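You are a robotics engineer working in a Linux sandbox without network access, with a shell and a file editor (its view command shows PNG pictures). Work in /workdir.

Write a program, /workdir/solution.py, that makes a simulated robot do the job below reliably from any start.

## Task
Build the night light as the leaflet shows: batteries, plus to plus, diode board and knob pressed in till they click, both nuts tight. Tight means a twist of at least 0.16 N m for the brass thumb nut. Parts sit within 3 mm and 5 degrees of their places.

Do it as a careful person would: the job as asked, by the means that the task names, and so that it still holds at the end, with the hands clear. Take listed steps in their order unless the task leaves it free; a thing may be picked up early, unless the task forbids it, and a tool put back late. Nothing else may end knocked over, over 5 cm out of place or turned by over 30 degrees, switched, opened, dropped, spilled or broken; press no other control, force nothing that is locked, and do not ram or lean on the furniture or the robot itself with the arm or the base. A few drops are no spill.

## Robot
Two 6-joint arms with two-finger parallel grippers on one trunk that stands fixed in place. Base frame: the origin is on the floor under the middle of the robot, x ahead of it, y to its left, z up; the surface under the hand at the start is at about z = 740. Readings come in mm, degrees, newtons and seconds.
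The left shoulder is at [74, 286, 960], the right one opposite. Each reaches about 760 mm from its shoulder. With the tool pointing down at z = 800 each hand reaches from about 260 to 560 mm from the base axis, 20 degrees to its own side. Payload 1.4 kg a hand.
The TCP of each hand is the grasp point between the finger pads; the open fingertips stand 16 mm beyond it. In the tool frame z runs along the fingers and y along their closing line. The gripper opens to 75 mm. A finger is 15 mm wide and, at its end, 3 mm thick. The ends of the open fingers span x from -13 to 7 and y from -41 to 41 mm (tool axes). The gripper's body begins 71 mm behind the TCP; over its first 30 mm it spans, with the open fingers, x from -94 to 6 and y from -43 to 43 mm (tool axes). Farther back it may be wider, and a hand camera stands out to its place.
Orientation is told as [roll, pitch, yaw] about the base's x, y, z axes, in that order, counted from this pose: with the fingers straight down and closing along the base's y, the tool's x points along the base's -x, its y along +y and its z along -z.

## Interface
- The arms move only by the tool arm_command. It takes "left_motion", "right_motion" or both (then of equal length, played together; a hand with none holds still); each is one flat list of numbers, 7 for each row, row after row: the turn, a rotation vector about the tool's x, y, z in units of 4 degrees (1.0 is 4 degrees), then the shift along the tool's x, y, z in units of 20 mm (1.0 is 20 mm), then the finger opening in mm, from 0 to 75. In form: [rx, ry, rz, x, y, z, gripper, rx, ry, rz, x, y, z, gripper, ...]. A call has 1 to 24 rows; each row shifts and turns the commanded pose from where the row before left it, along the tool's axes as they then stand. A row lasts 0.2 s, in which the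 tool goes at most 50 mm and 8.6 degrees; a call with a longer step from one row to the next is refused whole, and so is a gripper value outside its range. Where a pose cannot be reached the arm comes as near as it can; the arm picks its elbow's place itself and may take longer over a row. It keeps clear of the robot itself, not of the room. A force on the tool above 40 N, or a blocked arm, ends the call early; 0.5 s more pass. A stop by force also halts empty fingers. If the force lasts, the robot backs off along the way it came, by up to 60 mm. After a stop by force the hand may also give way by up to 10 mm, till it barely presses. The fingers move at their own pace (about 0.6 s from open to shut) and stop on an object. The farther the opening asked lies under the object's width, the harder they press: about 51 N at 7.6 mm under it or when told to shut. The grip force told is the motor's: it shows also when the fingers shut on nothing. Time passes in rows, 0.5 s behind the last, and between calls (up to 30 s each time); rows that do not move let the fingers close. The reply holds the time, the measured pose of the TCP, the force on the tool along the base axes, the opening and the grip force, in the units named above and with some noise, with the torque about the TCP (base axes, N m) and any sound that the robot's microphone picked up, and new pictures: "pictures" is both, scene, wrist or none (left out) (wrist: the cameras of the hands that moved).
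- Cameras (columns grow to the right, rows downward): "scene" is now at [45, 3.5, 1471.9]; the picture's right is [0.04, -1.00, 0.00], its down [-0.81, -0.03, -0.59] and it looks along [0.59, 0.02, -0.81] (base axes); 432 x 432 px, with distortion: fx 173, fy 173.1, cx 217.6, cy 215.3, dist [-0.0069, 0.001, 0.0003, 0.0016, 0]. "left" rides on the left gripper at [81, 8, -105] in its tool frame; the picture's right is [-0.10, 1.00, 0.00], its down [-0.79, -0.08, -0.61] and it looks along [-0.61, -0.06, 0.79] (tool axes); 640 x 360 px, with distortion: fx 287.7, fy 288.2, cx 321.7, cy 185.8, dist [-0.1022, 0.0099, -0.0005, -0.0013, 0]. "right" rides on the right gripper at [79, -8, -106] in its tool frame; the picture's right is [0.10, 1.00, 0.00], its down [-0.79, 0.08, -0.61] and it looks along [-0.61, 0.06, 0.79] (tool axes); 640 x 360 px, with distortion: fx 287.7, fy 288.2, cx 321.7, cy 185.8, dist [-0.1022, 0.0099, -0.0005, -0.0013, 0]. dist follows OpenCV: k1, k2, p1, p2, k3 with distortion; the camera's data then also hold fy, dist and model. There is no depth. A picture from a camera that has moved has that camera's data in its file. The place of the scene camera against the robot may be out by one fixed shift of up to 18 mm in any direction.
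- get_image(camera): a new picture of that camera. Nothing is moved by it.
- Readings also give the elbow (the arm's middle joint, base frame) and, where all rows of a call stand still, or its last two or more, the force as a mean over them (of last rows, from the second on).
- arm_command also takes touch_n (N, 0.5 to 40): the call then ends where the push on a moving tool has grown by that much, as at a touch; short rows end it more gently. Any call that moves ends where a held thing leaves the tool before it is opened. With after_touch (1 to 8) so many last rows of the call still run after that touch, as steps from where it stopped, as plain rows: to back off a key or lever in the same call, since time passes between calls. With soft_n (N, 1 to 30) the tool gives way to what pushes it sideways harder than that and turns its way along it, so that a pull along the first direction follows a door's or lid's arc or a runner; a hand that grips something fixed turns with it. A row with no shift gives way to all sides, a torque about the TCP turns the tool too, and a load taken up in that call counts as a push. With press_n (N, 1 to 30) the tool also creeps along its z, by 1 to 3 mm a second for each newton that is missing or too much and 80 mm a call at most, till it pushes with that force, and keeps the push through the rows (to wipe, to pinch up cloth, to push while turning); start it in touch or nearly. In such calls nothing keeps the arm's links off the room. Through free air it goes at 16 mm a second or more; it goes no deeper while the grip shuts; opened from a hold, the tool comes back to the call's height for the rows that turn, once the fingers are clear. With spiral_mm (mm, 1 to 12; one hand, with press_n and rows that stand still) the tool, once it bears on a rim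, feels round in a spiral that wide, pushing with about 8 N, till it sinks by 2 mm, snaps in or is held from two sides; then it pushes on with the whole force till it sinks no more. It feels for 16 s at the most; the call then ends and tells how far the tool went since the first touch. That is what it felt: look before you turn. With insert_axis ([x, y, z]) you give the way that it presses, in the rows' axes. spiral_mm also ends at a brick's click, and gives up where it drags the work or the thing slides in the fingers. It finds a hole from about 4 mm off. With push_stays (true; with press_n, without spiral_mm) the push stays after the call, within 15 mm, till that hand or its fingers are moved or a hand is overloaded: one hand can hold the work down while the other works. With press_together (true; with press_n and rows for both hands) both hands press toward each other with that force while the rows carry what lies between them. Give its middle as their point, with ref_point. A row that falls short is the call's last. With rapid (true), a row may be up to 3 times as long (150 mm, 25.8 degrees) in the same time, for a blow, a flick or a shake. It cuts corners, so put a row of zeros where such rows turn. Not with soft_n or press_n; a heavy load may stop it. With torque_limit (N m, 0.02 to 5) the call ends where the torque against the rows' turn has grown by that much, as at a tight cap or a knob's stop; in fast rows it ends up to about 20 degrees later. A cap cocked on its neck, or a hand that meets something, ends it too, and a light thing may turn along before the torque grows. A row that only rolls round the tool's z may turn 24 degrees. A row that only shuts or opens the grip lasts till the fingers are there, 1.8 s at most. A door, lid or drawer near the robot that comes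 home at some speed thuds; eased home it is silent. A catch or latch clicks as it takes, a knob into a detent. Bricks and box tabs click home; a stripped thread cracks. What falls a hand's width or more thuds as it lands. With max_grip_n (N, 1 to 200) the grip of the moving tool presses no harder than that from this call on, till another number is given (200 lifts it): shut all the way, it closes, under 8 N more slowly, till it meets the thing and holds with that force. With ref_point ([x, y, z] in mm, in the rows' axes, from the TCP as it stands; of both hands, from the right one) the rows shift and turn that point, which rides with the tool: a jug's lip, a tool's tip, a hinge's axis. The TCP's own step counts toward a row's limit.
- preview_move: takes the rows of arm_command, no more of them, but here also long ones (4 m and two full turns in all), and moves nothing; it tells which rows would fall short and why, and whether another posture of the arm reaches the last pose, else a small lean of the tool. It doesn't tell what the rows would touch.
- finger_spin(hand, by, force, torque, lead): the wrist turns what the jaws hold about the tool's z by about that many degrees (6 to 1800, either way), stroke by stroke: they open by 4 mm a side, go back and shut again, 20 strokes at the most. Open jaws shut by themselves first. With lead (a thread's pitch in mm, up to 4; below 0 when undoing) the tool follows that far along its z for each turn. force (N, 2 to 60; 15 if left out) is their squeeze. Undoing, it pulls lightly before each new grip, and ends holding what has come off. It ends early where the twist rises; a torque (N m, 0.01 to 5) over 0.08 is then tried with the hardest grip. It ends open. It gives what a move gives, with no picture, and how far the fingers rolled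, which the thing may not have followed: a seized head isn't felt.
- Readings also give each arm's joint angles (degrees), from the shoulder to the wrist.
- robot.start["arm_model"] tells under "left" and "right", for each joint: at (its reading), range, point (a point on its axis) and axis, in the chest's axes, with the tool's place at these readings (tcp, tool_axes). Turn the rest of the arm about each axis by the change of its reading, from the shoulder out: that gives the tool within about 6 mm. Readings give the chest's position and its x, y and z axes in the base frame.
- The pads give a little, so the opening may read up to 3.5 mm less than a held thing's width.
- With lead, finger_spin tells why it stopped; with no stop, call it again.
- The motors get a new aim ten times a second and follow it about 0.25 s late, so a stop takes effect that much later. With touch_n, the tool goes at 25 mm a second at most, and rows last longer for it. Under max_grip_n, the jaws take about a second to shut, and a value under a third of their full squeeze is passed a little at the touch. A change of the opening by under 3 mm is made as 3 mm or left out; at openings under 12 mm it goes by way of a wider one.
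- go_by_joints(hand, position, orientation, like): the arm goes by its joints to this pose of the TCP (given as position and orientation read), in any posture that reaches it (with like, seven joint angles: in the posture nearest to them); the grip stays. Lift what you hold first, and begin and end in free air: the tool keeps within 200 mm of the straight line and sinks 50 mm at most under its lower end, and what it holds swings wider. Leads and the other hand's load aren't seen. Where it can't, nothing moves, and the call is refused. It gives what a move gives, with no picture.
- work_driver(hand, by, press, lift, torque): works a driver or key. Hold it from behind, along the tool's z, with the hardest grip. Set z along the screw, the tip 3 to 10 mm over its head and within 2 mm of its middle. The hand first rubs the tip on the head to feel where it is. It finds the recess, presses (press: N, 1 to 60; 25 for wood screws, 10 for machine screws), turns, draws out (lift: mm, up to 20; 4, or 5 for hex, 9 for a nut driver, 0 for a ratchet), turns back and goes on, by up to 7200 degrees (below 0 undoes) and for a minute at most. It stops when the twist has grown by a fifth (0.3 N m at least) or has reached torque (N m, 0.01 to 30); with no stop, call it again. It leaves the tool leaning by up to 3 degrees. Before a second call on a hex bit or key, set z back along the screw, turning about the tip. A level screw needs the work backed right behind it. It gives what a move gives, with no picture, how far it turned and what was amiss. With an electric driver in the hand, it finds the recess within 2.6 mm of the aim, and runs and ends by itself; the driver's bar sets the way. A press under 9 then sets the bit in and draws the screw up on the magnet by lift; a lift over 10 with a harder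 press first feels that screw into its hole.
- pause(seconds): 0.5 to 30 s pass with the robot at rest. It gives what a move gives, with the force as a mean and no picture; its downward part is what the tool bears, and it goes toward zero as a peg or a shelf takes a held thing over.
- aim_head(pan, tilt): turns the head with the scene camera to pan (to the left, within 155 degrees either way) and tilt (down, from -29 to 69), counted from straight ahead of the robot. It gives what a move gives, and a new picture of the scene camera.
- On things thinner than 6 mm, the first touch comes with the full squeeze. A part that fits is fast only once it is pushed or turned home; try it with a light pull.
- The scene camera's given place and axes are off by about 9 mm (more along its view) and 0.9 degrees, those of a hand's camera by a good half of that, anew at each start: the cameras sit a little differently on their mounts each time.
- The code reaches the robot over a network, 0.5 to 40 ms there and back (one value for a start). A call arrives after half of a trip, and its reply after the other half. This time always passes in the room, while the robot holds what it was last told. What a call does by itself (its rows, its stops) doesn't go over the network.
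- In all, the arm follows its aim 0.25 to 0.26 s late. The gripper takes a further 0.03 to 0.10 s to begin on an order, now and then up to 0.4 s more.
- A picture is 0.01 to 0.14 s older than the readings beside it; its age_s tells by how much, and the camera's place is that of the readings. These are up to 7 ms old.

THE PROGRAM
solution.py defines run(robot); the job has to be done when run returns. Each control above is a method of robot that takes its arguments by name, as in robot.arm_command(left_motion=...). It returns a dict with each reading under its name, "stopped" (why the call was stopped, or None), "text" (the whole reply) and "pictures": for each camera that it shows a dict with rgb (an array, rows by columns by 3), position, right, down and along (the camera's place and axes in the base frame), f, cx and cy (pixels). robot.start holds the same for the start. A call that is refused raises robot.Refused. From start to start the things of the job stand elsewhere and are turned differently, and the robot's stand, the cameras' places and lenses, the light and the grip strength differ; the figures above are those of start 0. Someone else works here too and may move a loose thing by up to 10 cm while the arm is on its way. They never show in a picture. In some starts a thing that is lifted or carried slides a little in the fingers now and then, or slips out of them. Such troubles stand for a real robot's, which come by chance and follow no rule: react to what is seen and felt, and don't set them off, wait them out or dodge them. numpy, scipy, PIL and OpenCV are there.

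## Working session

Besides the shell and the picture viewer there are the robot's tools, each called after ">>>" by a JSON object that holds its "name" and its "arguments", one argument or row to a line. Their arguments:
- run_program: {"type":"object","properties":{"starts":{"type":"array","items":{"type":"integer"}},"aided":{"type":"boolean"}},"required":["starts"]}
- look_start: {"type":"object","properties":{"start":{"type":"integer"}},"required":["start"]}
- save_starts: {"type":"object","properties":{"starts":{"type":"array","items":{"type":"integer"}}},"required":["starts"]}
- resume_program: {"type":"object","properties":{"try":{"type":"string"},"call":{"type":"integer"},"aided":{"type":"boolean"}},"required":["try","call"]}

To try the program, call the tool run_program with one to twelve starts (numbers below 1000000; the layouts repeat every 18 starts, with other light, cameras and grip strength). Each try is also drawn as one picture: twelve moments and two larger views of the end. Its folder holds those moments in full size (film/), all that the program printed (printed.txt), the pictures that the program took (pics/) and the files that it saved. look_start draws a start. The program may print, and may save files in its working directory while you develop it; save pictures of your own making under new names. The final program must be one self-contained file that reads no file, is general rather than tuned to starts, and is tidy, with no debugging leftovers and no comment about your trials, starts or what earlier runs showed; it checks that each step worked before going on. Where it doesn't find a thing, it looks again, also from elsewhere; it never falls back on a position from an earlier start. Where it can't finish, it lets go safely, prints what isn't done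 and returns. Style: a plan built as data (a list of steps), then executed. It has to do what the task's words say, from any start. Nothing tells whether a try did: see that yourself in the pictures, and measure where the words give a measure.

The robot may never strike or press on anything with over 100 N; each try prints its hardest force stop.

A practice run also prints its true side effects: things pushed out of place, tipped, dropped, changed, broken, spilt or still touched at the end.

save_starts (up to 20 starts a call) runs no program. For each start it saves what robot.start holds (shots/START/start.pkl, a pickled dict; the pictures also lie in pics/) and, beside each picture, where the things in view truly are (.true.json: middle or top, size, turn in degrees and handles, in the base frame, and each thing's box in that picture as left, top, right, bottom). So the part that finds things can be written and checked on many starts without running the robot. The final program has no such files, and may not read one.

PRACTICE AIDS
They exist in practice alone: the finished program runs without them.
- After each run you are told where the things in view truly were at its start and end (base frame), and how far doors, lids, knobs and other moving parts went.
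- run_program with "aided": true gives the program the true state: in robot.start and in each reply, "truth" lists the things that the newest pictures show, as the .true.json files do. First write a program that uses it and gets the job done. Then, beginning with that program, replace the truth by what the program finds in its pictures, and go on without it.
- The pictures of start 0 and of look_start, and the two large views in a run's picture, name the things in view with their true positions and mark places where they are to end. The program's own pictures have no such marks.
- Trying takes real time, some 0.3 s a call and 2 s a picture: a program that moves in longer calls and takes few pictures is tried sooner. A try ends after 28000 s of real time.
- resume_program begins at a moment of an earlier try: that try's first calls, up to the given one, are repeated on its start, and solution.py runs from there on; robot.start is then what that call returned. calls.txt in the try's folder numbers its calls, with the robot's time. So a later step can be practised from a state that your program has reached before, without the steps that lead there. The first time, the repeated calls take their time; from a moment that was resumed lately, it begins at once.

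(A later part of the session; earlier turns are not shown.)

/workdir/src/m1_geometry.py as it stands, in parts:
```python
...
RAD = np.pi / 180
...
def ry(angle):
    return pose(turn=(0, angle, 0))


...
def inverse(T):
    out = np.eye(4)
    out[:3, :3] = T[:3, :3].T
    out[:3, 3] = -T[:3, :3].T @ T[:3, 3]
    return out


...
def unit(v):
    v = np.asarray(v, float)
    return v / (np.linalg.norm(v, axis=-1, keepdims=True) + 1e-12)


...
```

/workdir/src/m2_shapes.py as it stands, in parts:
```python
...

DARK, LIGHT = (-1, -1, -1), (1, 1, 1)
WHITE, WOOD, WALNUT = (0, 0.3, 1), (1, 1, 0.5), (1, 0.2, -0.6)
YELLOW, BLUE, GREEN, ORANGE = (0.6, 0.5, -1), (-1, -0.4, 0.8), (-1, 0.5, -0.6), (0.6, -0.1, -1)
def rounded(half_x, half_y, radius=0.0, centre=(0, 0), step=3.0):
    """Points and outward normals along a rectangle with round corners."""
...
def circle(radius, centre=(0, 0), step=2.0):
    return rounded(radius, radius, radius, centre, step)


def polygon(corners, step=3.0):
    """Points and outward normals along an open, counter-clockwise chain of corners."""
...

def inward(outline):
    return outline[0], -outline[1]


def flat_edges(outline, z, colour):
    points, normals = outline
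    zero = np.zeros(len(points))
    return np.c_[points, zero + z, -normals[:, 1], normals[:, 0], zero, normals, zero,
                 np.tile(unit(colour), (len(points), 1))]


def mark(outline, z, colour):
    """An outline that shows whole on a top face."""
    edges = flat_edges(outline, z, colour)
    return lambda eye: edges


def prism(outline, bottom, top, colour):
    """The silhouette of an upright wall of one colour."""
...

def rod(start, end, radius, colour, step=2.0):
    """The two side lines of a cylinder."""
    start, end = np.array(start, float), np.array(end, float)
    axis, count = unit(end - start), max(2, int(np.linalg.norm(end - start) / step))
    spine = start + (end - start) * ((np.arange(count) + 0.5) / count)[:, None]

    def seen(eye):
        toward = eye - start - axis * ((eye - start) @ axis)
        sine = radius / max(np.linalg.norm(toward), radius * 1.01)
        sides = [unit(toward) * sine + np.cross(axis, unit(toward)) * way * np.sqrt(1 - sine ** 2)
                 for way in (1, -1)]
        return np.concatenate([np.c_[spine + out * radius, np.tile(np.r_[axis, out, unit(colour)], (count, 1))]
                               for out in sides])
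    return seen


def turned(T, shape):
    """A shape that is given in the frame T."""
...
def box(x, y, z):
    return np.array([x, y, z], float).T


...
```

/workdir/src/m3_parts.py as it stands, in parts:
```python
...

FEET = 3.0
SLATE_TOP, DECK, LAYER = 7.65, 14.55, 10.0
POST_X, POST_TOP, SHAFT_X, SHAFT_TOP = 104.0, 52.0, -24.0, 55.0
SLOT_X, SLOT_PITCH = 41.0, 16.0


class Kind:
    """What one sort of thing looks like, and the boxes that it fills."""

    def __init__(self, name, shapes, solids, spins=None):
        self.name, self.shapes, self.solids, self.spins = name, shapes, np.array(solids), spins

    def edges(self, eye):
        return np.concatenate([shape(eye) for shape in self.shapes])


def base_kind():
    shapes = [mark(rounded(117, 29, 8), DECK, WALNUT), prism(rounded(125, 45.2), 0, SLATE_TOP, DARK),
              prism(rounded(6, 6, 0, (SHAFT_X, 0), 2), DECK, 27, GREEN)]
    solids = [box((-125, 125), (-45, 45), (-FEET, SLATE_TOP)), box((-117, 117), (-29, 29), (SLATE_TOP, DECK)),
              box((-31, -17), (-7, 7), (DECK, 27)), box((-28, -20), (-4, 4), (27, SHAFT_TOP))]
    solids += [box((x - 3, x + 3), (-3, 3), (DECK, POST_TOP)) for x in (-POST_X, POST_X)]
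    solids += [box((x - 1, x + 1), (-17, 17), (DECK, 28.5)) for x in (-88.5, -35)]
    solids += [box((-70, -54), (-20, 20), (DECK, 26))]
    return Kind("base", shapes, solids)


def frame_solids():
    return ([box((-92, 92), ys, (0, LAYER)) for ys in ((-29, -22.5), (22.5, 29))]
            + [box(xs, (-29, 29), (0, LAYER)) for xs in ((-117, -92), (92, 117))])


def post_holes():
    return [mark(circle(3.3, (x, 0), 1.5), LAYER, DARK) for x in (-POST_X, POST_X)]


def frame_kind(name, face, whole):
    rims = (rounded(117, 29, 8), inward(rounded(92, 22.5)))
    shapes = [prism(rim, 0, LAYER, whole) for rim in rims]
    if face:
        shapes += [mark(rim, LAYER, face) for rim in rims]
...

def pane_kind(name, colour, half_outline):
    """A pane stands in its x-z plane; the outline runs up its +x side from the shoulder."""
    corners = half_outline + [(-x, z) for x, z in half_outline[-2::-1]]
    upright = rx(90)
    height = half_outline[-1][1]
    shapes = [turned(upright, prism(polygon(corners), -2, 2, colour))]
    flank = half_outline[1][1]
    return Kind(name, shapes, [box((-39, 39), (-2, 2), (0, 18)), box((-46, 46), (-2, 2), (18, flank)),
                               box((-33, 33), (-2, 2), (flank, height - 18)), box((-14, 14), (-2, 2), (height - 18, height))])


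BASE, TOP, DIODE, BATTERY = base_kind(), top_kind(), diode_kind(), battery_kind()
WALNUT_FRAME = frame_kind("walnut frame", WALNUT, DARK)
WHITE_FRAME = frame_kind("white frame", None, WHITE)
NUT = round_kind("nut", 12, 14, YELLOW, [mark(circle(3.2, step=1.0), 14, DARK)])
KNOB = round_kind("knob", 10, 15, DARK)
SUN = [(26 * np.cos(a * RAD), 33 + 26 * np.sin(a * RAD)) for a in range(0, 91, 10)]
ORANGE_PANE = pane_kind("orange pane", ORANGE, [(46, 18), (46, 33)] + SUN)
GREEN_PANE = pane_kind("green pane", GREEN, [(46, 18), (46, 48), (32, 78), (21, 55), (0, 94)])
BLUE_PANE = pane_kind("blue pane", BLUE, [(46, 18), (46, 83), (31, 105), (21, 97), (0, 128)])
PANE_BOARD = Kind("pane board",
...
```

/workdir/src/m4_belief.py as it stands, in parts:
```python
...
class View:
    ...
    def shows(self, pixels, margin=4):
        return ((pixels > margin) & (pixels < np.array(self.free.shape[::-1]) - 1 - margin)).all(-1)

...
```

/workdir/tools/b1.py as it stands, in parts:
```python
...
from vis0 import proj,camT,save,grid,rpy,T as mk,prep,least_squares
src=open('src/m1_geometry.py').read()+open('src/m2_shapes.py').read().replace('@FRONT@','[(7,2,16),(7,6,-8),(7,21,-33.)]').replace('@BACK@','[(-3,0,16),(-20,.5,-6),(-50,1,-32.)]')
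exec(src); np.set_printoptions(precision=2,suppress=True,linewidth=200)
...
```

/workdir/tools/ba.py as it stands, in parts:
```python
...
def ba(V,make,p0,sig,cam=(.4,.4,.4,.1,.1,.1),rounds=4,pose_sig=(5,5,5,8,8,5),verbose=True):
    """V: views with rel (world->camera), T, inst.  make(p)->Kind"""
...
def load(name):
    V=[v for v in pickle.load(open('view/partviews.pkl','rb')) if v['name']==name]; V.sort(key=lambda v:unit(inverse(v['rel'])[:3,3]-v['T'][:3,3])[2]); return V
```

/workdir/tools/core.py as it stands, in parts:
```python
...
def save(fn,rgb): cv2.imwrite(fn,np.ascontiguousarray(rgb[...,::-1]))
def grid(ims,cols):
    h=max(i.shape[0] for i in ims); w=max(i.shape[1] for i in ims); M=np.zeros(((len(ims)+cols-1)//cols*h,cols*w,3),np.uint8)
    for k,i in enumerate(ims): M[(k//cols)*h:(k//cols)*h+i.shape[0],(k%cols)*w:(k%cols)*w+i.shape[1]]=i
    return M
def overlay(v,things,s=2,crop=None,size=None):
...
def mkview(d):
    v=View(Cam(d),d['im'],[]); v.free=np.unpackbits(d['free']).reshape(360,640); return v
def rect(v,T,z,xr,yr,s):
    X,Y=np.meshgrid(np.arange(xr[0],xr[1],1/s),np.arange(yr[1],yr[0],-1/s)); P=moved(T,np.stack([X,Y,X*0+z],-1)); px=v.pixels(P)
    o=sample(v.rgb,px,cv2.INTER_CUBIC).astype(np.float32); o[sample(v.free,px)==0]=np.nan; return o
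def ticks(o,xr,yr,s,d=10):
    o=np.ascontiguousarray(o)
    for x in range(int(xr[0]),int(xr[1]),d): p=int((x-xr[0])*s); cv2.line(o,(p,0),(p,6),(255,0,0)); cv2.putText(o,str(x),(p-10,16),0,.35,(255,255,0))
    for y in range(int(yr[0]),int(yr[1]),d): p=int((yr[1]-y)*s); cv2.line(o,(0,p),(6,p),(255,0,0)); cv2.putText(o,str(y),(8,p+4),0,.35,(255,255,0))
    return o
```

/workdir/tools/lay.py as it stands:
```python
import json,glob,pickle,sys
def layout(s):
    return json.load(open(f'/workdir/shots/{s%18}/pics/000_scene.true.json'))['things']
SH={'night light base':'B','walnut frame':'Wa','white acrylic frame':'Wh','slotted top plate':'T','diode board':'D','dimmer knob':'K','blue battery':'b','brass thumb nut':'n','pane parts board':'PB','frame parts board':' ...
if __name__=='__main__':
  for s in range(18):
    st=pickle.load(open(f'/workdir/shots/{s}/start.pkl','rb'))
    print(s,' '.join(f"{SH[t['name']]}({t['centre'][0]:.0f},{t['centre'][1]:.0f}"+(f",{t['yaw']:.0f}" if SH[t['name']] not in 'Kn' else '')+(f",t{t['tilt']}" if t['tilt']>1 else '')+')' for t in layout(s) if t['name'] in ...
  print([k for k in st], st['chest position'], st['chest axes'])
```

View /workdir/view/a.png

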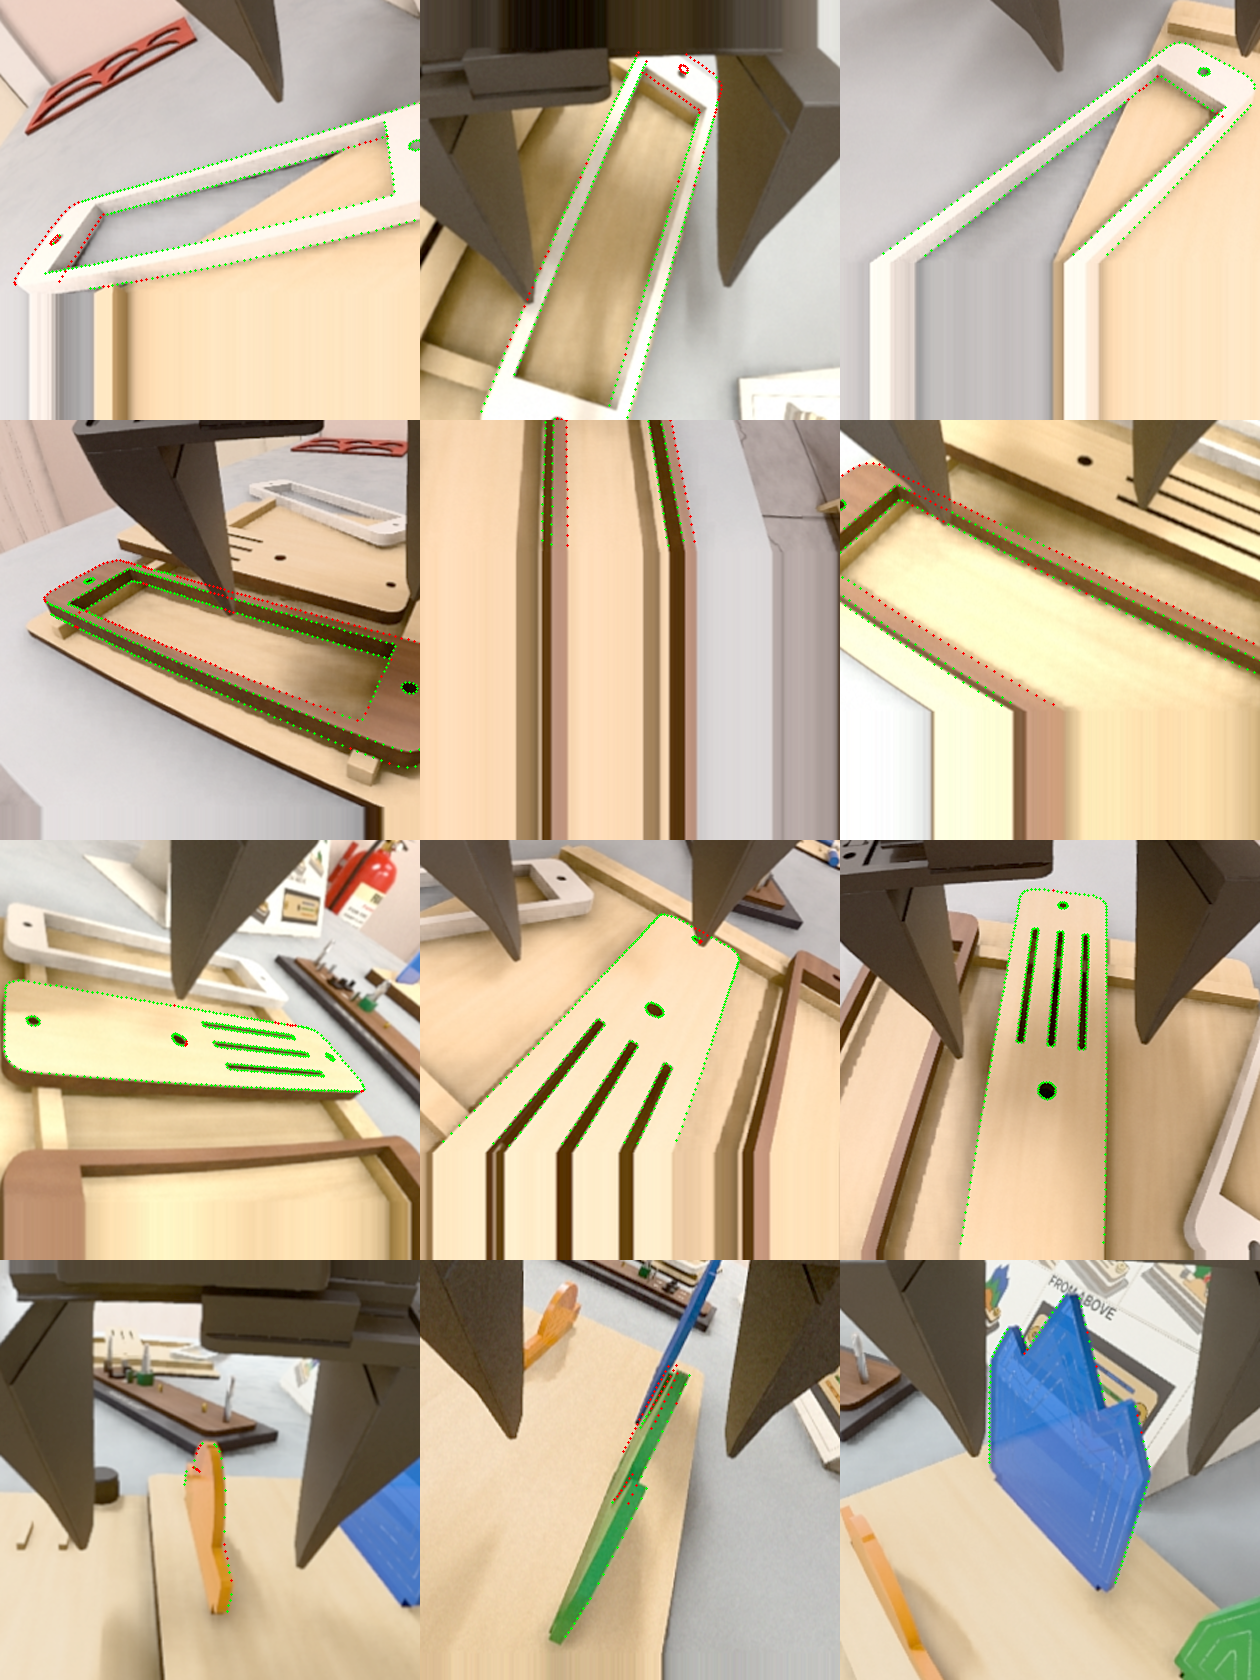

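```bash
cd /workdir; cat > tools/c3.py <<'E'
from ba import *
V=load('base'); print(len(V))
B=pickle.load(open('view/baseviews.pkl','rb')); print(len(B),B[0].keys())
# rectified mosaics at a few heights from the closest views
out=[]
for z,xr in ((14.55,(-120,0)),(14.55,(0,120))):
    acc=[]
    for d in B:
        eye=inverse(d['rel'])[:3,3]; c=np.array([(xr[0]+xr[1])/2,0,z])
        if unit(eye-c)[2]>.93 and np.linalg.norm(eye-c)<230:
            acc.append(rect(mkview(d),np.eye(4),z,xr,(-46,32),9))
    print(len(acc)); m=np.nanmedian(np.array(acc),0); out.append(ticks((255*(np.nan_to_num(m).clip(0,255)/255)**.6).astype(np.uint8),xr,(-46,32),9))
save('view/a.png',grid(out,1))
E
python3 tools/c3.py 2>&1 | tail -5
```

```text
  print(len(acc)); m=np.nanmedian(np.array(acc),0); out.append(ticks((255*(np.nan_to_num(m).clip(0,255)/255)**.6).astype(np.uint8),xr,(-46,32),9))
55
196 dict_keys(['run', 'side', 'im', 'rel', 'lens', 'free'])
4
9
```

View /workdir/view/a.png

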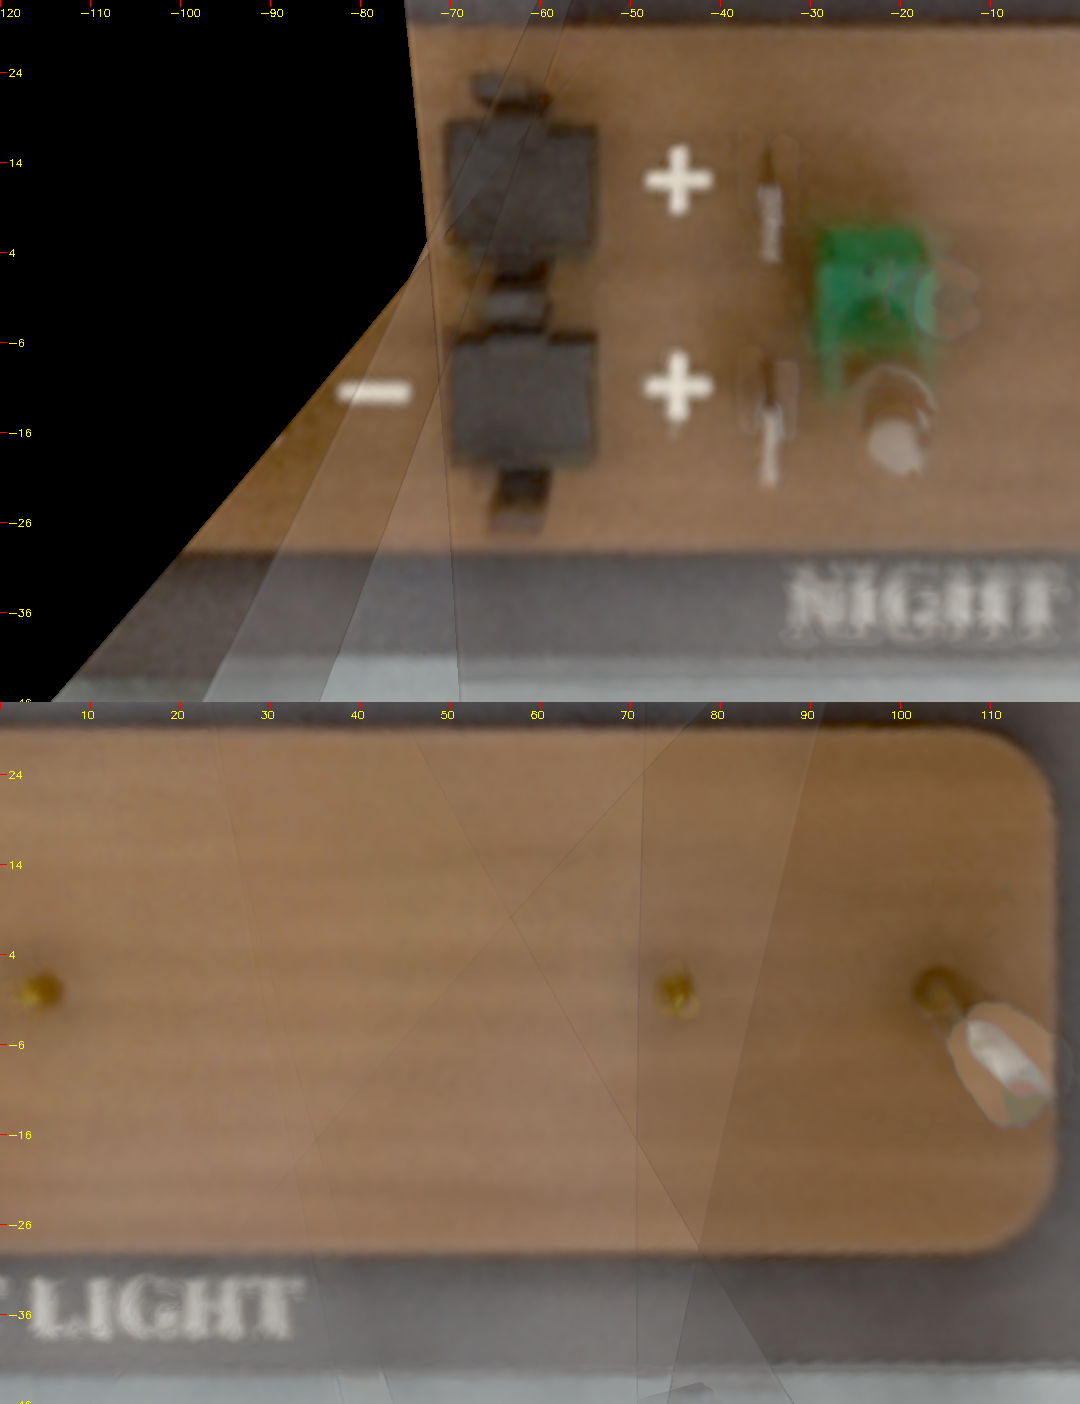

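```bash
cd /workdir; cat > tools/c4.py <<'E'
from ba import *
B=pickle.load(open('view/baseviews.pkl','rb'))
V=load('base')
for d in V: d['rel']=d['rel']@d['T']
V=V[::2]+B[::5]
for d in V: d['T']=np.eye(4); d['T0']=np.eye(4); d['inst']=0
def stroke(x,y,hx,hy,z,col=LIGHT):
    P=[];N=[]
    for s in (-1,1):
        P+=[(x+s*hx,y+k) for k in (-1.6,0,1.6)]; N+=[(s,0)]*3
    return mark((np.array(P,float),np.array(N,float)),z,col)
ST=[-24,-12.8,-8.7,-4,3.3,9.6,20.8,24.9,29.7]
def mk(p):
    sh=[mark(rounded(117,29,p['c']),DECK,WALNUT),prism(rounded(p['a'],p['b']),p['low'],p['top'],DARK),prism(rounded(p['g'],p['g'],0,(p['gx'],0),2),DECK,p['gz'],GREEN)]
    for s in (-1,1):
        sh.append(mark(rounded(p['ml'],p['mw'],0,(p['mx'],s*p['my']+p['mo']),2),DECK,LIGHT))
        c=np.array([p['px'],s*p['my']+p['po']]); P=[];N=[]
        for d in ((1,0),(0,1),(-1,0),(0,-1)):
            d=np.array(d,float); n=d[::-1]; P+=[c+d*p['pl'],c+d*2.4+n*p['pw'],c+d*2.4-n*p['pw']]; N+=[d,n,-n]
        sh.append(mark((np.array(P),np.array(N)),DECK,LIGHT))
        sh.append(prism(rounded(p['fl'],p['fw'],0,(p['fx'],s*p['fy']),2.5),DECK,p['fz'],(-1,-.3,.3)))
        sh.append(rod((p['qx']+s*p['qd'],0,16),(p['qx']+s*p['qd'],0,20),p['qr'],(.3,.5,-1),1.3))
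        sh.append(rod((s*p['ox'],0,20),(s*p['ox'],0,48),p['or'],(0,.3,1),3))
    for k in (0,1,2,3,4,5,6,7,8): sh.append(stroke(p[f's{k}'],p['sy'],p['sw'],0,p['sz']))
    return Kind('base',sh,BASE.solids)
P=dict(c=10,a=125,b=45.2,low=0,top=7.65,g=6,gx=-24,gz=27,ml=4,mw=1,mx=-78.7,my=11.5,mo=0,px=-45,po=.6,pl=3.7,pw=1,fl=8,fw=7,fx=-62,fy=11.5,fz=16,qx=40,qd=35,qr=2,ox=104,sy=-37,sw=1.1,sz=7.9,**{'or':3},**{f's{k}':s for k,s in enumerate(ST)})
K=ba(V,mk,P,dict(sy=.01),cam=(2,2,2,1,1,1),pose_sig=[.001]*6,rounds=3)
V.sort(key=lambda d:np.linalg.norm(d['rel'][:3,3]))
out=[]
for d in V[:6]:
    v=d['v']; v.source.camera=inverse(d['fit']); t=type('T',(),{})(); t.kind=K; t.pose=np.eye(4); out.append(overlay(v,[t],2,size=(800,440)))
save('view/a.png',grid(out,2))
E
time python3 tools/c4.py 2>&1 | tail -5
```

```text
base med 0.118 share 0.9 c=10.75±0.11 a=124.91±0.04 b=45.03±0.02 low=-0.45±0.08 top=7.76±0.05 g=6.46±0.05 gx=-24.52±0.07 gz=27.17±0.15 ml=3.88±0.08 mw=1.30±0.04 mx=-78.94±0.09 my=11.47±0.03 mo=-0.02±0.05 px=-45.00±0.06 po=0.64±0.05 pl=3.49±0.05 pw=1.18±0.04 fl=7.94±0.06 fw=6.83±0.09 fx=-61.89±0.06 fy=11.50±0.08 fz=18.21±0.25 qx=39.98±0.05 qd=34.94±0.05 qr=1.80±0.03 ox=103.77±0.06 sy=-37.00±0.01 sw=1.09±0.02 sz=8.50±0.08 or=2.65±0.04 s0=-23.96±0.07 s1=-12.98±0.06 s2=-8.96±0.06 s3=-4.10±0.06 s4=3.11±0.06 s5=9.48±0.06 s6=20.59±0.06 s7=24.62±0.06 s8=29.50±0.06
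    0 [-0. -0.  0.] tilt 0.0 z 0.0
real	0m14.234s
user	0m26.566s
sys	0m0.637s
```

View /workdir/view/a.png

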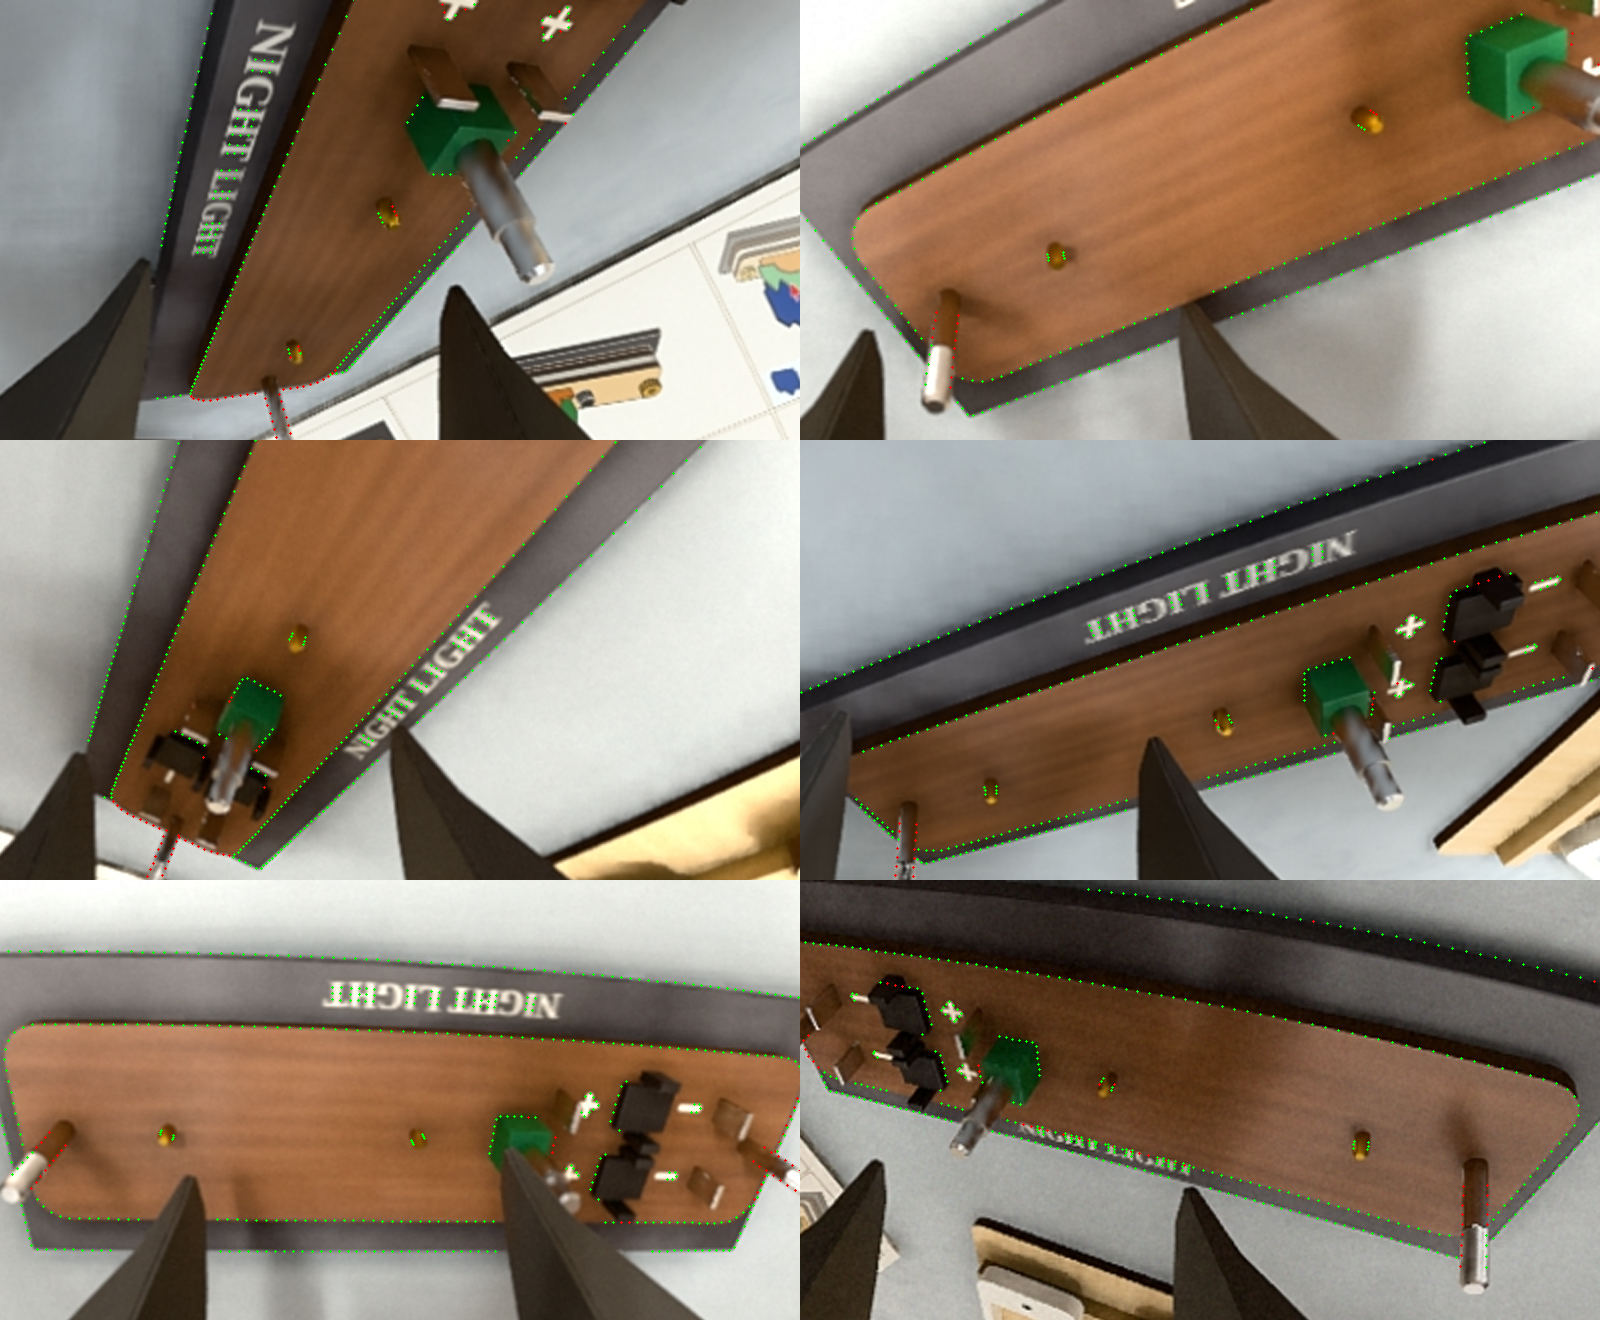

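```bash
cd /workdir; python3 - <<'E'
import re
s=open('src/m3_parts.py').read()
a=s.index('FEET = 3.0'); b=s.index('def pane_kind')
new='''FEET = 3.0
SLATE_TOP, DECK, LAYER = 7.75, 14.55, 10.0
POST_X, POST_TOP, SHAFT_X, SHAFT_TOP = 104.0, 52.0, -24.0, 55.0
SLOT_X, SLOT_PITCH = 40.0, 16.0
CLIP_X, CLIP_Y, CLIP_FLOOR = -62.0, 11.5, 18.2
PLATE = rounded(117, 29, 10.3)


class Kind:
    """What one sort of thing looks like, and the boxes that it fills."""

    def __init__(self, name, shapes, solids, spins=None):
        self.name, self.shapes, self.solids, self.spins = name, shapes, np.array(solids), spins

    def edges(self, eye):
        return np.concatenate([shape(eye) for shape in self.shapes])


def base_kind():
    shapes = [mark(PLATE, DECK, WALNUT), prism(rounded(125, 45), -0.4, SLATE_TOP, DARK),
              prism(rounded(6.5, 6.5, 0, (SHAFT_X - 0.4, 0), 2), DECK, 27.2, GREEN)]
    letter_stems = (-24, -13, -9, -4.1, 3.1, 9.5, 20.6, 24.6, 29.5)
    shapes += [mark(stroke(1.1, 1.6, (x, -37)), 8.5, LIGHT) for x in letter_stems]
    for y in (-CLIP_Y, CLIP_Y):
        shapes += [mark(rounded(3.9, 1.3, 0, (-79, y), 2), DECK, LIGHT), mark(stroke(1.2, 2.5, (-45, y + 0.6), 2), DECK, LIGHT),
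                   mark(stroke(3.5, 0.3, (-45, y + 0.6), 2), DECK, LIGHT), prism(stroke(8, 5, (CLIP_X, y), 5), DECK, CLIP_FLOOR, GREY)]
    solids = [box((-125, 125), (-45, 45), (-FEET, SLATE_TOP)), box((-117, 117), (-29, 29), (SLATE_TOP, DECK)),
              box((-31, -17), (-7, 7), (DECK, 27)), box((-28, -20), (-4, 4), (27, SHAFT_TOP))]
    solids += [box((x - 3, x + 3), (-3, 3), (DECK, POST_TOP)) for x in (-POST_X, POST_X)]
    solids += [box((x - 1, x + 1), (y - 5, y + 5), (DECK, 28.5)) for x in (-89, -35) for y in (-CLIP_Y, CLIP_Y)]
    solids += [box((-66, -58), (y - 2, y + 2), (DECK, 30)) for y in (-20.5, -2.2, 2.2, 20.5)]
    return Kind("base", shapes, solids)


def post_holes():
    return [mark(circle(3.05, (x, 0), 1.5), LAYER, DARK) for x in (-POST_X, POST_X)]


def frame_kind(name, whole, face=None):
    rims = (PLATE, inward(rounded(92, 23.1)))
    shapes = [prism(rim, 0, LAYER, whole) for rim in rims] + [brink(rim, LAYER, face) for rim in rims if face]
    solids = ([box((-92, 92), ys, (0, LAYER)) for ys in ((-29, -23), (23, 29))]
              + [box(xs, (-29, 29), (0, LAYER)) for xs in ((-117, -92), (92, 117))])
    return Kind(name, shapes + post_holes(), solids)


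def top_kind():
    slots = [mark(rounded(40, 1.95, 0, (SLOT_X, y), 2.5), LAYER, DARK) for y in (-SLOT_PITCH, 0, SLOT_PITCH)]
    shapes = [mark(PLATE, LAYER, WOOD), mark(circle(4.3, (SHAFT_X, 0), 1.5), LAYER, DARK)]
    return Kind("top plate", shapes + slots + post_holes(), [box((-117, 117), (-29, 29), (0, LAYER))])


def diode_kind():
    lamps = [mark(rounded(2.2, 2.2, 0, (x, y), 4), 10.6, YELLOW) for x in (-32, -16, 0, 16, 32) for y in (-16, 0, 16)]
    return Kind("diode board", lamps + [prism(rounded(48, 21, 3.5), 0, 10, WHITE)], [box((-48, 48), (-21, 21), (0, 10))])


def battery_kind():
    lying = ry(90)

    def rim(x, colour, way, on_skyline):
        """The arc of the mantle at x, with the colour on its side against the way."""
        ring = flat_edges(circle(7, step=1.5), 0, colour)
        radial = ring[:, 6:9] @ lying[:3, :3].T
        edges = np.c_[radial * 6.75 + (x, 0, 0), np.cross((1, 0, 0), radial), np.tile((way, 0, 0), (len(ring), 1)), ring[:, 9:]]

        def seen(eye):
            facing = (unit(eye - edges[:, :3]) * radial).sum(1)
            if on_skyline and (eye[0] - x) * way > 0:
                return np.c_[edges[:, :6], radial, edges[:, 9:]][facing < -0.35]
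            return edges[facing > 0.35]
        return seen
    shapes = [rod((-24, 0, 0), (8, 0, 0), 6.85, BLUE), rod((11, 0, 0), (23, 0, 0), 7.2, WHITE),
              rim(-25, BLUE, -1, True), rim(9.7, BLUE, 1, False), rim(23.8, WHITE, 1, True)]
    return Kind("battery", shapes, [box((-25, 25), (-7, 7), (-7, 7))], spins=0)


def round_kind(name, radius, bottom, top, colour, extra=()):
    shapes = [prism(circle(radius, step=1.5), bottom, top, colour),
              rod((0, 0, bottom + 1), (0, 0, top - 1), radius + 0.1, colour), *extra]
    return Kind(name, shapes, [box((-radius, radius), (-radius, radius), (0, 14))], spins=2)


'''
s=s[:a]+new+s[b:]
s=s.replace('frame_kind("walnut frame", WALNUT, DARK)','frame_kind("walnut frame", DARK, LIGHT)').replace('frame_kind("white frame", None, WHITE)','frame_kind("white frame", WHITE)')
s=s.replace('round_kind("nut", 12, 14, YELLOW, [mark(circle(3.2, step=1.0), 14, DARK)])','round_kind("nut", 11.55, 3.7, 13.4, YELLOW, [mark(circle(3.3, step=1.0), 13, DARK)])').replace('round_kind("knob", 10, 15, DARK)','round_kind("knob", 9.65, -0.6, 13.1, DARK)')
s=s.replace('SUN = [(26 * np.cos(a * RAD), 33 + 26 * np.sin(a * RAD)) for a in range(0, 91, 10)]','SUN = [(27 * np.cos(a * RAD), 32 + 27 * np.sin(a * RAD)) for a in range(0, 91, 10)]').replace('[(46, 18), (46, 33)] + SUN','[(46, 18), (46, 31)] + SUN')
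s=s.replace('(46, 48), (32, 78), (21, 55), (0, 94)','(46, 46.5), (33, 78), (21, 52), (0, 94)').replace('(46, 83), (31, 105), (21, 97), (0, 128)','(46, 82), (32, 104), (22, 94), (0, 128)')
s=s.replace('shapes = [turned(upright, prism(polygon(corners), -2, 2, colour))]','shapes = [turned(upright, prism(polygon(corners), -2, 2, colour))]')
open('src/m3_parts.py','w').write(s)
s=open('src/m2_shapes.py').read()
s=s.replace('DARK, LIGHT = (-1, -1, -1), (1, 1, 1)','DARK, LIGHT, GREY = (-1, -1, -1), (1, 1, 1), (-1, -0.3, 0.3)')
s=s.replace('''def inward(outline):''','''def stroke(half_x, half_y, centre, count=3):
    """Points and outward normals on the two sides of a stroke along y."""
    points = [(way * half_x, y) for way in (1, -1) for y in np.linspace(-half_y, half_y, count)]
    return np.array(points) + centre, np.sign(points) * (1, 0)


def inward(outline):''')
s=s.replace('''def rod(start''','''def brink(outline, z, colour):
    """Where a top face meets a wall that shows."""
    edges = flat_edges(outline, z, colour)
    return lambda eye: edges[(unit(eye - edges[:, :3]) * edges[:, 6:9]).sum(1) > 0.1]


def rod(start''')
open('src/m2_shapes.py','w').write(s)
E
python3 tools/b8.py | tail -32; cat runs/013*/printed.txt | head -80
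```

```text
014 [array([ 0.37, -1.97,  0.51, -2.28, -1.87, -0.84,  0.11,  0.19,  0.83,  0.8 ,  4.5 , -1.93, -5.84,  0.75,  0.4 , -0.17,  0.24, -1.02,  0.11]), array([-1.23,  0.83, -0.82,  2.98,  0.51, -1.74,  0.04, -0.07,  0.42,  0.48, -0.36, -2.46, -0.83, -0.22,  0.41,  0.03, -0.05, -0.38, -0.57])]
014 [array([ 0.42, -1.95,  0.61, -2.24, -1.87, -0.82,  0.11,  0.15,  0.83,  0.92,  4.57, -1.98, -5.88,  0.73,  0.4 , -0.16,  0.27, -0.86,  0.06]), array([-1.23,  0.8 , -0.8 ,  2.97,  0.5 , -1.67,  0.04, -0.06,  0.4 ,  0.48, -0.42, -2.47, -0.88, -0.24,  0.42,  0.02, -0.01, -0.43, -0.48])]
015 [array([-1.31,  1.71, -1.42,  4.57,  1.05,  1.49,  0.  , -0.2 ,  0.79,  0.41, -4.14, -3.47,  3.05,  0.25, -0.57,  0.  ,  0.05, -1.55, -1.18]), array([ 1.59, -1.01, -0.2 , -1.69,  0.37, -0.66,  0.07,  0.15,  0.66,  0.52,  4.51,  3.41,  0.23,  0.18, -0.32, -0.09,  0.07, -0.72, -0.44])]
015 [array([-1.31,  1.58, -1.06,  4.56,  1.05,  1.56,  0.01, -0.27,  0.82,  0.36, -4.08, -3.46,  3.01,  0.18, -0.54,  0.01,  0.09, -1.29, -0.78]), array([ 1.62, -1.04, -0.16, -1.63,  0.36, -0.68,  0.07,  0.12,  0.69,  0.55,  4.52,  3.4 ,  0.24,  0.21, -0.33, -0.08,  0.05, -0.73, -0.6 ])]
(('014', 0), 'base') 18 0.94 [ 2.63  1.    0.15 -0.12  0.17 -0.64]
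(('014', 1), 'walnut frame') 8 0.83 [-0.49  5.73  0.46 -0.08  0.19 -0.5 ]
(('014', 2), 'white frame') 7 0.86 [ 2.41  9.31  1.15 -2.58 -1.89 -1.06]
(('014', 3), 'top plate') 8 0.99 [-28.02  10.7   -1.04   0.15  -3.63  -1.31]
(('014', 4), 'base') 9 0.95 [ 5.25 -1.18  0.15 -0.14  0.22 -0.99]
(('014', 5), 'orange pane') 8 0.85 [ 5.6  -1.99 -0.82 -0.07  0.03 -0.84]
(('014', 6), 'green pane') 6 0.71 [ 5.75 -4.8  -0.18 -0.11  0.04 -0.91]
(('014', 7), 'blue pane') 8 0.95 [ 7.54 -2.72  0.51 -0.13  0.08 -0.93]
(('014', 8), 'diode board') 8 0.94 [-2.6  -6.55  0.85  9.4   0.41 -0.78]
(('014', 9), 'knob') 8 0.99 [-6.2  -0.67  0.46  0.06 -0.   -0.01]
(('014', 10), 'battery') 8 0.92 [ 3.63  4.8   0.02 -0.   -0.12 -1.55]
(('014', 11), 'battery') 8 0.94 [ 3.63 -3.38  0.09  0.   -0.07 -1.2 ]
(('014', 12), 'nut') 5 0.97 [-8.36  3.57 -0.11 -0.26 -0.43  0.02]
(('014', 13), 'nut') 8 0.89 [-8.59  3.65  0.02 -0.26 -0.35  0.  ]
(('015', 0), 'base') 14 0.96 [ 5.56 -2.68 -0.08  0.19  0.09  0.86]
(('015', 1), 'walnut frame') 8 0.78 [ -4.75 -10.63  -0.98  -0.16  -0.03   1.56]
(('015', 2), 'white frame') 8 0.93 [ -2.32 -11.48   0.03   0.04   0.04   1.39]
(('015', 3), 'top plate') 8 0.95 [ -3.81 -11.88  -0.2    0.11  -0.06   1.33]
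(('015', 4), 'base') 14 0.94 [ 5.09 -8.12 -0.01  0.1  -0.21  1.07]
(('015', 5), 'orange pane') 8 0.87 [-10.28   2.5   -0.27  -0.03  -0.11   1.61]
(('015', 6), 'green pane') 6 0.94 [-13.17   6.64   0.21  -0.23   0.03   1.55]
(('015', 7), 'blue pane') 8 0.95 [-13.21   3.23   0.74  -0.3   -0.03   1.49]
(('015', 8), 'diode board') 8 0.89 [ 5.57 -8.06  0.25  0.05  0.04  1.94]
(('015', 9), 'knob') 8 0.97 [-7.48 -7.45  1.01 -0.07 -0.05 -0.01]
(('015', 10), 'battery') 8 0.96 [-3.78 -7.71  0.3   0.   -0.17  1.54]
(('015', 11), 'battery') 8 0.94 [ 4.58 -2.96  1.97 -0.03  1.38  1.3 ]
(('015', 13), 'nut') 8 0.93 [ -1.42 -13.65   0.04  -0.02  -0.02   0.  ]
left [ 0.57 -0.87  0.15 -0.47  1.77 -1.24  0.07  0.09  0.94  0.48 -1.4  -0.57  0.79  0.3  -0.17  0.47 -0.   -0.67  0.28]
right [ 1.31 -1.49  1.06 -2.18  1.59 -0.82  0.07  0.09  0.78  0.49  3.05 -1.27  8.97 -0.16 -0.2   0.39  0.18 -0.93  0.63]
choose battery 0.0 0 (np.float64(16.55182638712489), np.float64(19.24452909800134))
 [12] batter:0.77/58/2.0
 [13] batter:0.77/58/2.3
  err [  0.96   0.04 -18.78   0.28   1.45  -0.2 ]
 [14] batter:0.70/52/3.8
  err [ 1.35 -1.72  1.49 -0.02  0.05  0.46]
  grip 13.2 52.4
 [17] batter:0.57/28/2.7
  in hand [-1.98  0.    0.68 -0.11 -2.35  2.11] 13.2
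 [18] base:0.91/161/3.2 batter:0.64/32/1.6
  off [-0.09  3.2  48.22 -0.15 -0.45 -0.14]
 [19] base:0.87/150/2.0 batter:0.70/35/0.9
  h 30 off [-0.18 -0.82 31.38 -0.23  0.36 -0.09] [ 1.  -0.1  0.3]
 [20] base:0.86/153/2.2 batter:0.66/33/1.4
  h 20 off [-0.07  0.13 22.14 -0.31  0.24  0.37] [-0.4  0.   1.2]
 [21] base:0.92/159/1.9 batter:0.70/35/0.9
  h 14 off [-1.07 -0.66 12.74 -0.3   0.4   0.19] [-3.7 -1.4  0.3]
 [22] base:0.95/158/2.0 batter:0.62/30/1.1
  f 0 off [ 2.15  1.1   9.16 -0.03 -0.19  0.4 ] [-1.2 -0.9  7. ] [] ([421.0, -36.0, 779.0], 169.0, 5) hand [12.77  0.33 12.84]
 [23] base:0.92/154/2.6 batter:0.58/29/0.7
  f 4 off [ 2.25  1.09  9.3  -0.01 -0.34  0.52] [-6.1 -2.9  8.3] [] ([421.0, -36.0, 779.0], 169.0, 5) hand [12.91  0.35 12.62]
 [24] base:0.94/157/2.8 batter:0.64/32/0.3
  f 8 off [ 2.39  1.14  9.34 -0.07 -0.23  0.65] [-1.7 -0.5 16.3] [] ([421.0, -36.0, 779.0], 170.0, 5) hand [12.93  0.35 12.56]
 [25] base:0.90/150/2.8 batter:0.66/33/0.5
  f 14 off [ 1.79  1.23  9.27  0.2  -0.24  0.5 ] [-8.4 -2.9 19.5] [] ([421.0, -37.0, 779.0], 169.0, 5) hand [12.74  0.34 12.82]
 [26] base:0.93/154/3.5 batter:0.62/31/0.3
  f 20 off [ 2.3   1.23  9.37  0.22 -0.44  0.6 ] [-7.6 -2.6 26.9] [] ([421.0, -37.0, 779.0], 169.0, 5) hand [12.88  0.32 12.64]
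 [27] base:0.12/20/0.6! batter:0.64/32/0.3
  f 26 off [ 5.11  4.52  2.86  1.01 -0.86  0.63] [-2.9  0.2 32.6] [] ([421.0, -37.0, 779.0], 169.0, 5) hand [12.76  0.33 12.78]
 [30] base:0.94/175/3.3 batter:0.36/27/1.2!
  released [-58.76  13.39  32.87   0.36  -0.43   0.7 ] ([424.0, -36.0, 776.0], 167.0, 16) ([366.0, -11.0, 769.0], 167.0, 0)
choose battery 4.9913694314968735 -10 (np.float64(21.708803313641894), np.float64(-2.158036098163541))
 [31] batter:0.97/56/2.3
 [32] batter:0.79/55/1.1
  err [ -2.79   0.38 -20.78  -0.06  -0.03  -0.34]
 [33] batter:0.75/44/2.6
  err [-0.24 -2.31 -1.75  0.36  0.02 -0.03]
  grip 13.0 51.6
 [36] batter:1.00/23/1.0
  in hand [-0.41  0.1   0.22 -0.11 -0.39  0.82] 13.0
 [37] base:0.93/171/1.4 batter:1.00/23/2.1
  off [ 3.61 -4.28 46.69 -0.58 -0.04  1.01]
 [38] base:0.97/172/3.1 batter:1.00/23/1.3
  h 30 off [-0.32  0.42 28.81  0.32 -0.31  0.32] [0.8 0.8 0.7]
 [39] base:0.93/166/0.9 batter:1.00/23/0.5
  h 20 off [-0.    1.36 18.   -0.08 -0.05 -0.17] [ 0.9  0.1 -0.2]
 [40] base:0.96/163/0.9 batter:1.00/23/0.6
  h 14 off [-1.79 -0.59 16.46 -0.41  0.25 -0.09] [-3.4 -3.5  0.3]
 [41] base:0.98/165/1.4 batter:1.00/23/0.6
  f 0 off [-2.14 -1.07 14.02 -0.28  0.56  0.2 ] [-0.6  0.   8.5] [] ([434.0, -13.0, 779.0], 167.0, 2) hand [-12.66  -0.08  15.62]
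 [42] base:0.98/164/1.5 batter:1.00/23/2.9
  f 4 off [-2.11 -1.13 12.33 -0.47  4.15  0.04] [-0.1 -0.8  9.4] [] ([434.0, -13.0, 777.0], 167.0, 5) hand [-13.    -0.06  14.77]
 [43] base:0.94/143/1.8 batter:-!
  f 8 off [0.78 0.35 2.77 0.15 0.27 0.27] [-3.8 -1.3  9.4] [] ([430.0, -14.0, 772.0], 168.0, 15) hand [-13.    -0.06  14.77]
 [44] base:0.95/151/3.4 batter:0.50/7/1.5
  f 14 off [ 1.16  0.43  1.13  0.18 -0.74  0.16] [-4.5 -3.1 15.9] [] ([430.0, -14.0, 772.0], 168.0, 15) hand [-12.44  -0.12  16.1 ]
 [45] base:0.94/152/2.2 batter:-!
  f 20 off [ 1.37  0.42  1.36 -0.29 -0.27  0.06] [ 2.4  1.8 17.5] [] ([430.0, -14.0, 772.0], 167.0, 16) hand [-12.44  -0.12  16.08]
 [46] base:0.53/85/3.3 batter:-!
  f 26 off [ 3.59  1.77 -2.82  0.68 -0.98  0.09] [-1.  -1.2 26.5] [] ([430.0, -14.0, 772.0], 167.0, 15) hand [-12.44  -0.12  16.07]
 [49] base:0.94/177/1.5 batter:0.63/42/2.6
  released [-60.3  -11.4   24.61   0.     0.02  -0.75] ([430.0, -14.0, 772.0], 167.0, 15) ([367.0, -11.0, 769.0], 167.0, 0)
choose diode board 0.0 0 (np.float64(29.92837562044948), np.float64(2.5))
 [50] diode :1.00/156/1.8
 [51] diode :1.00/156/1.0
  err [  1.2   -1.39 -19.25   0.07   0.14   0.72]
 [52] diode :0.99/155/2.1
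  err [ 0.59 -0.54  0.26  0.13  0.07  0.09]
  grip 41.6 52.2
 [55] diode :0.92/108/0.5
  in hand [-0.33  0.01 -1.55  0.29 -0.29  0.03] 41.6
 [57] base:1.00/110/2.4 diode :0.97/114/1.4
  off [-4.62 -1.09 47.34 -0.34  0.64  0.29]
 [58] base:0.99/109/2.9 diode :0.98/116/0.5
  h 30 off [ 0.99  2.33 31.65  0.3  -0.63  0.01] [-0.2 -0.3  0.9]
 [59] base:0.97/122/1.4 diode :1.00/118/0.5
  h 20 off [ 1.54 -0.97 18.71 -0.07 -0.35  0.13] [-0.6  1.4  0.7]
 [60] base:0.96/117/1.7 diode :0.99/117/0.3
```

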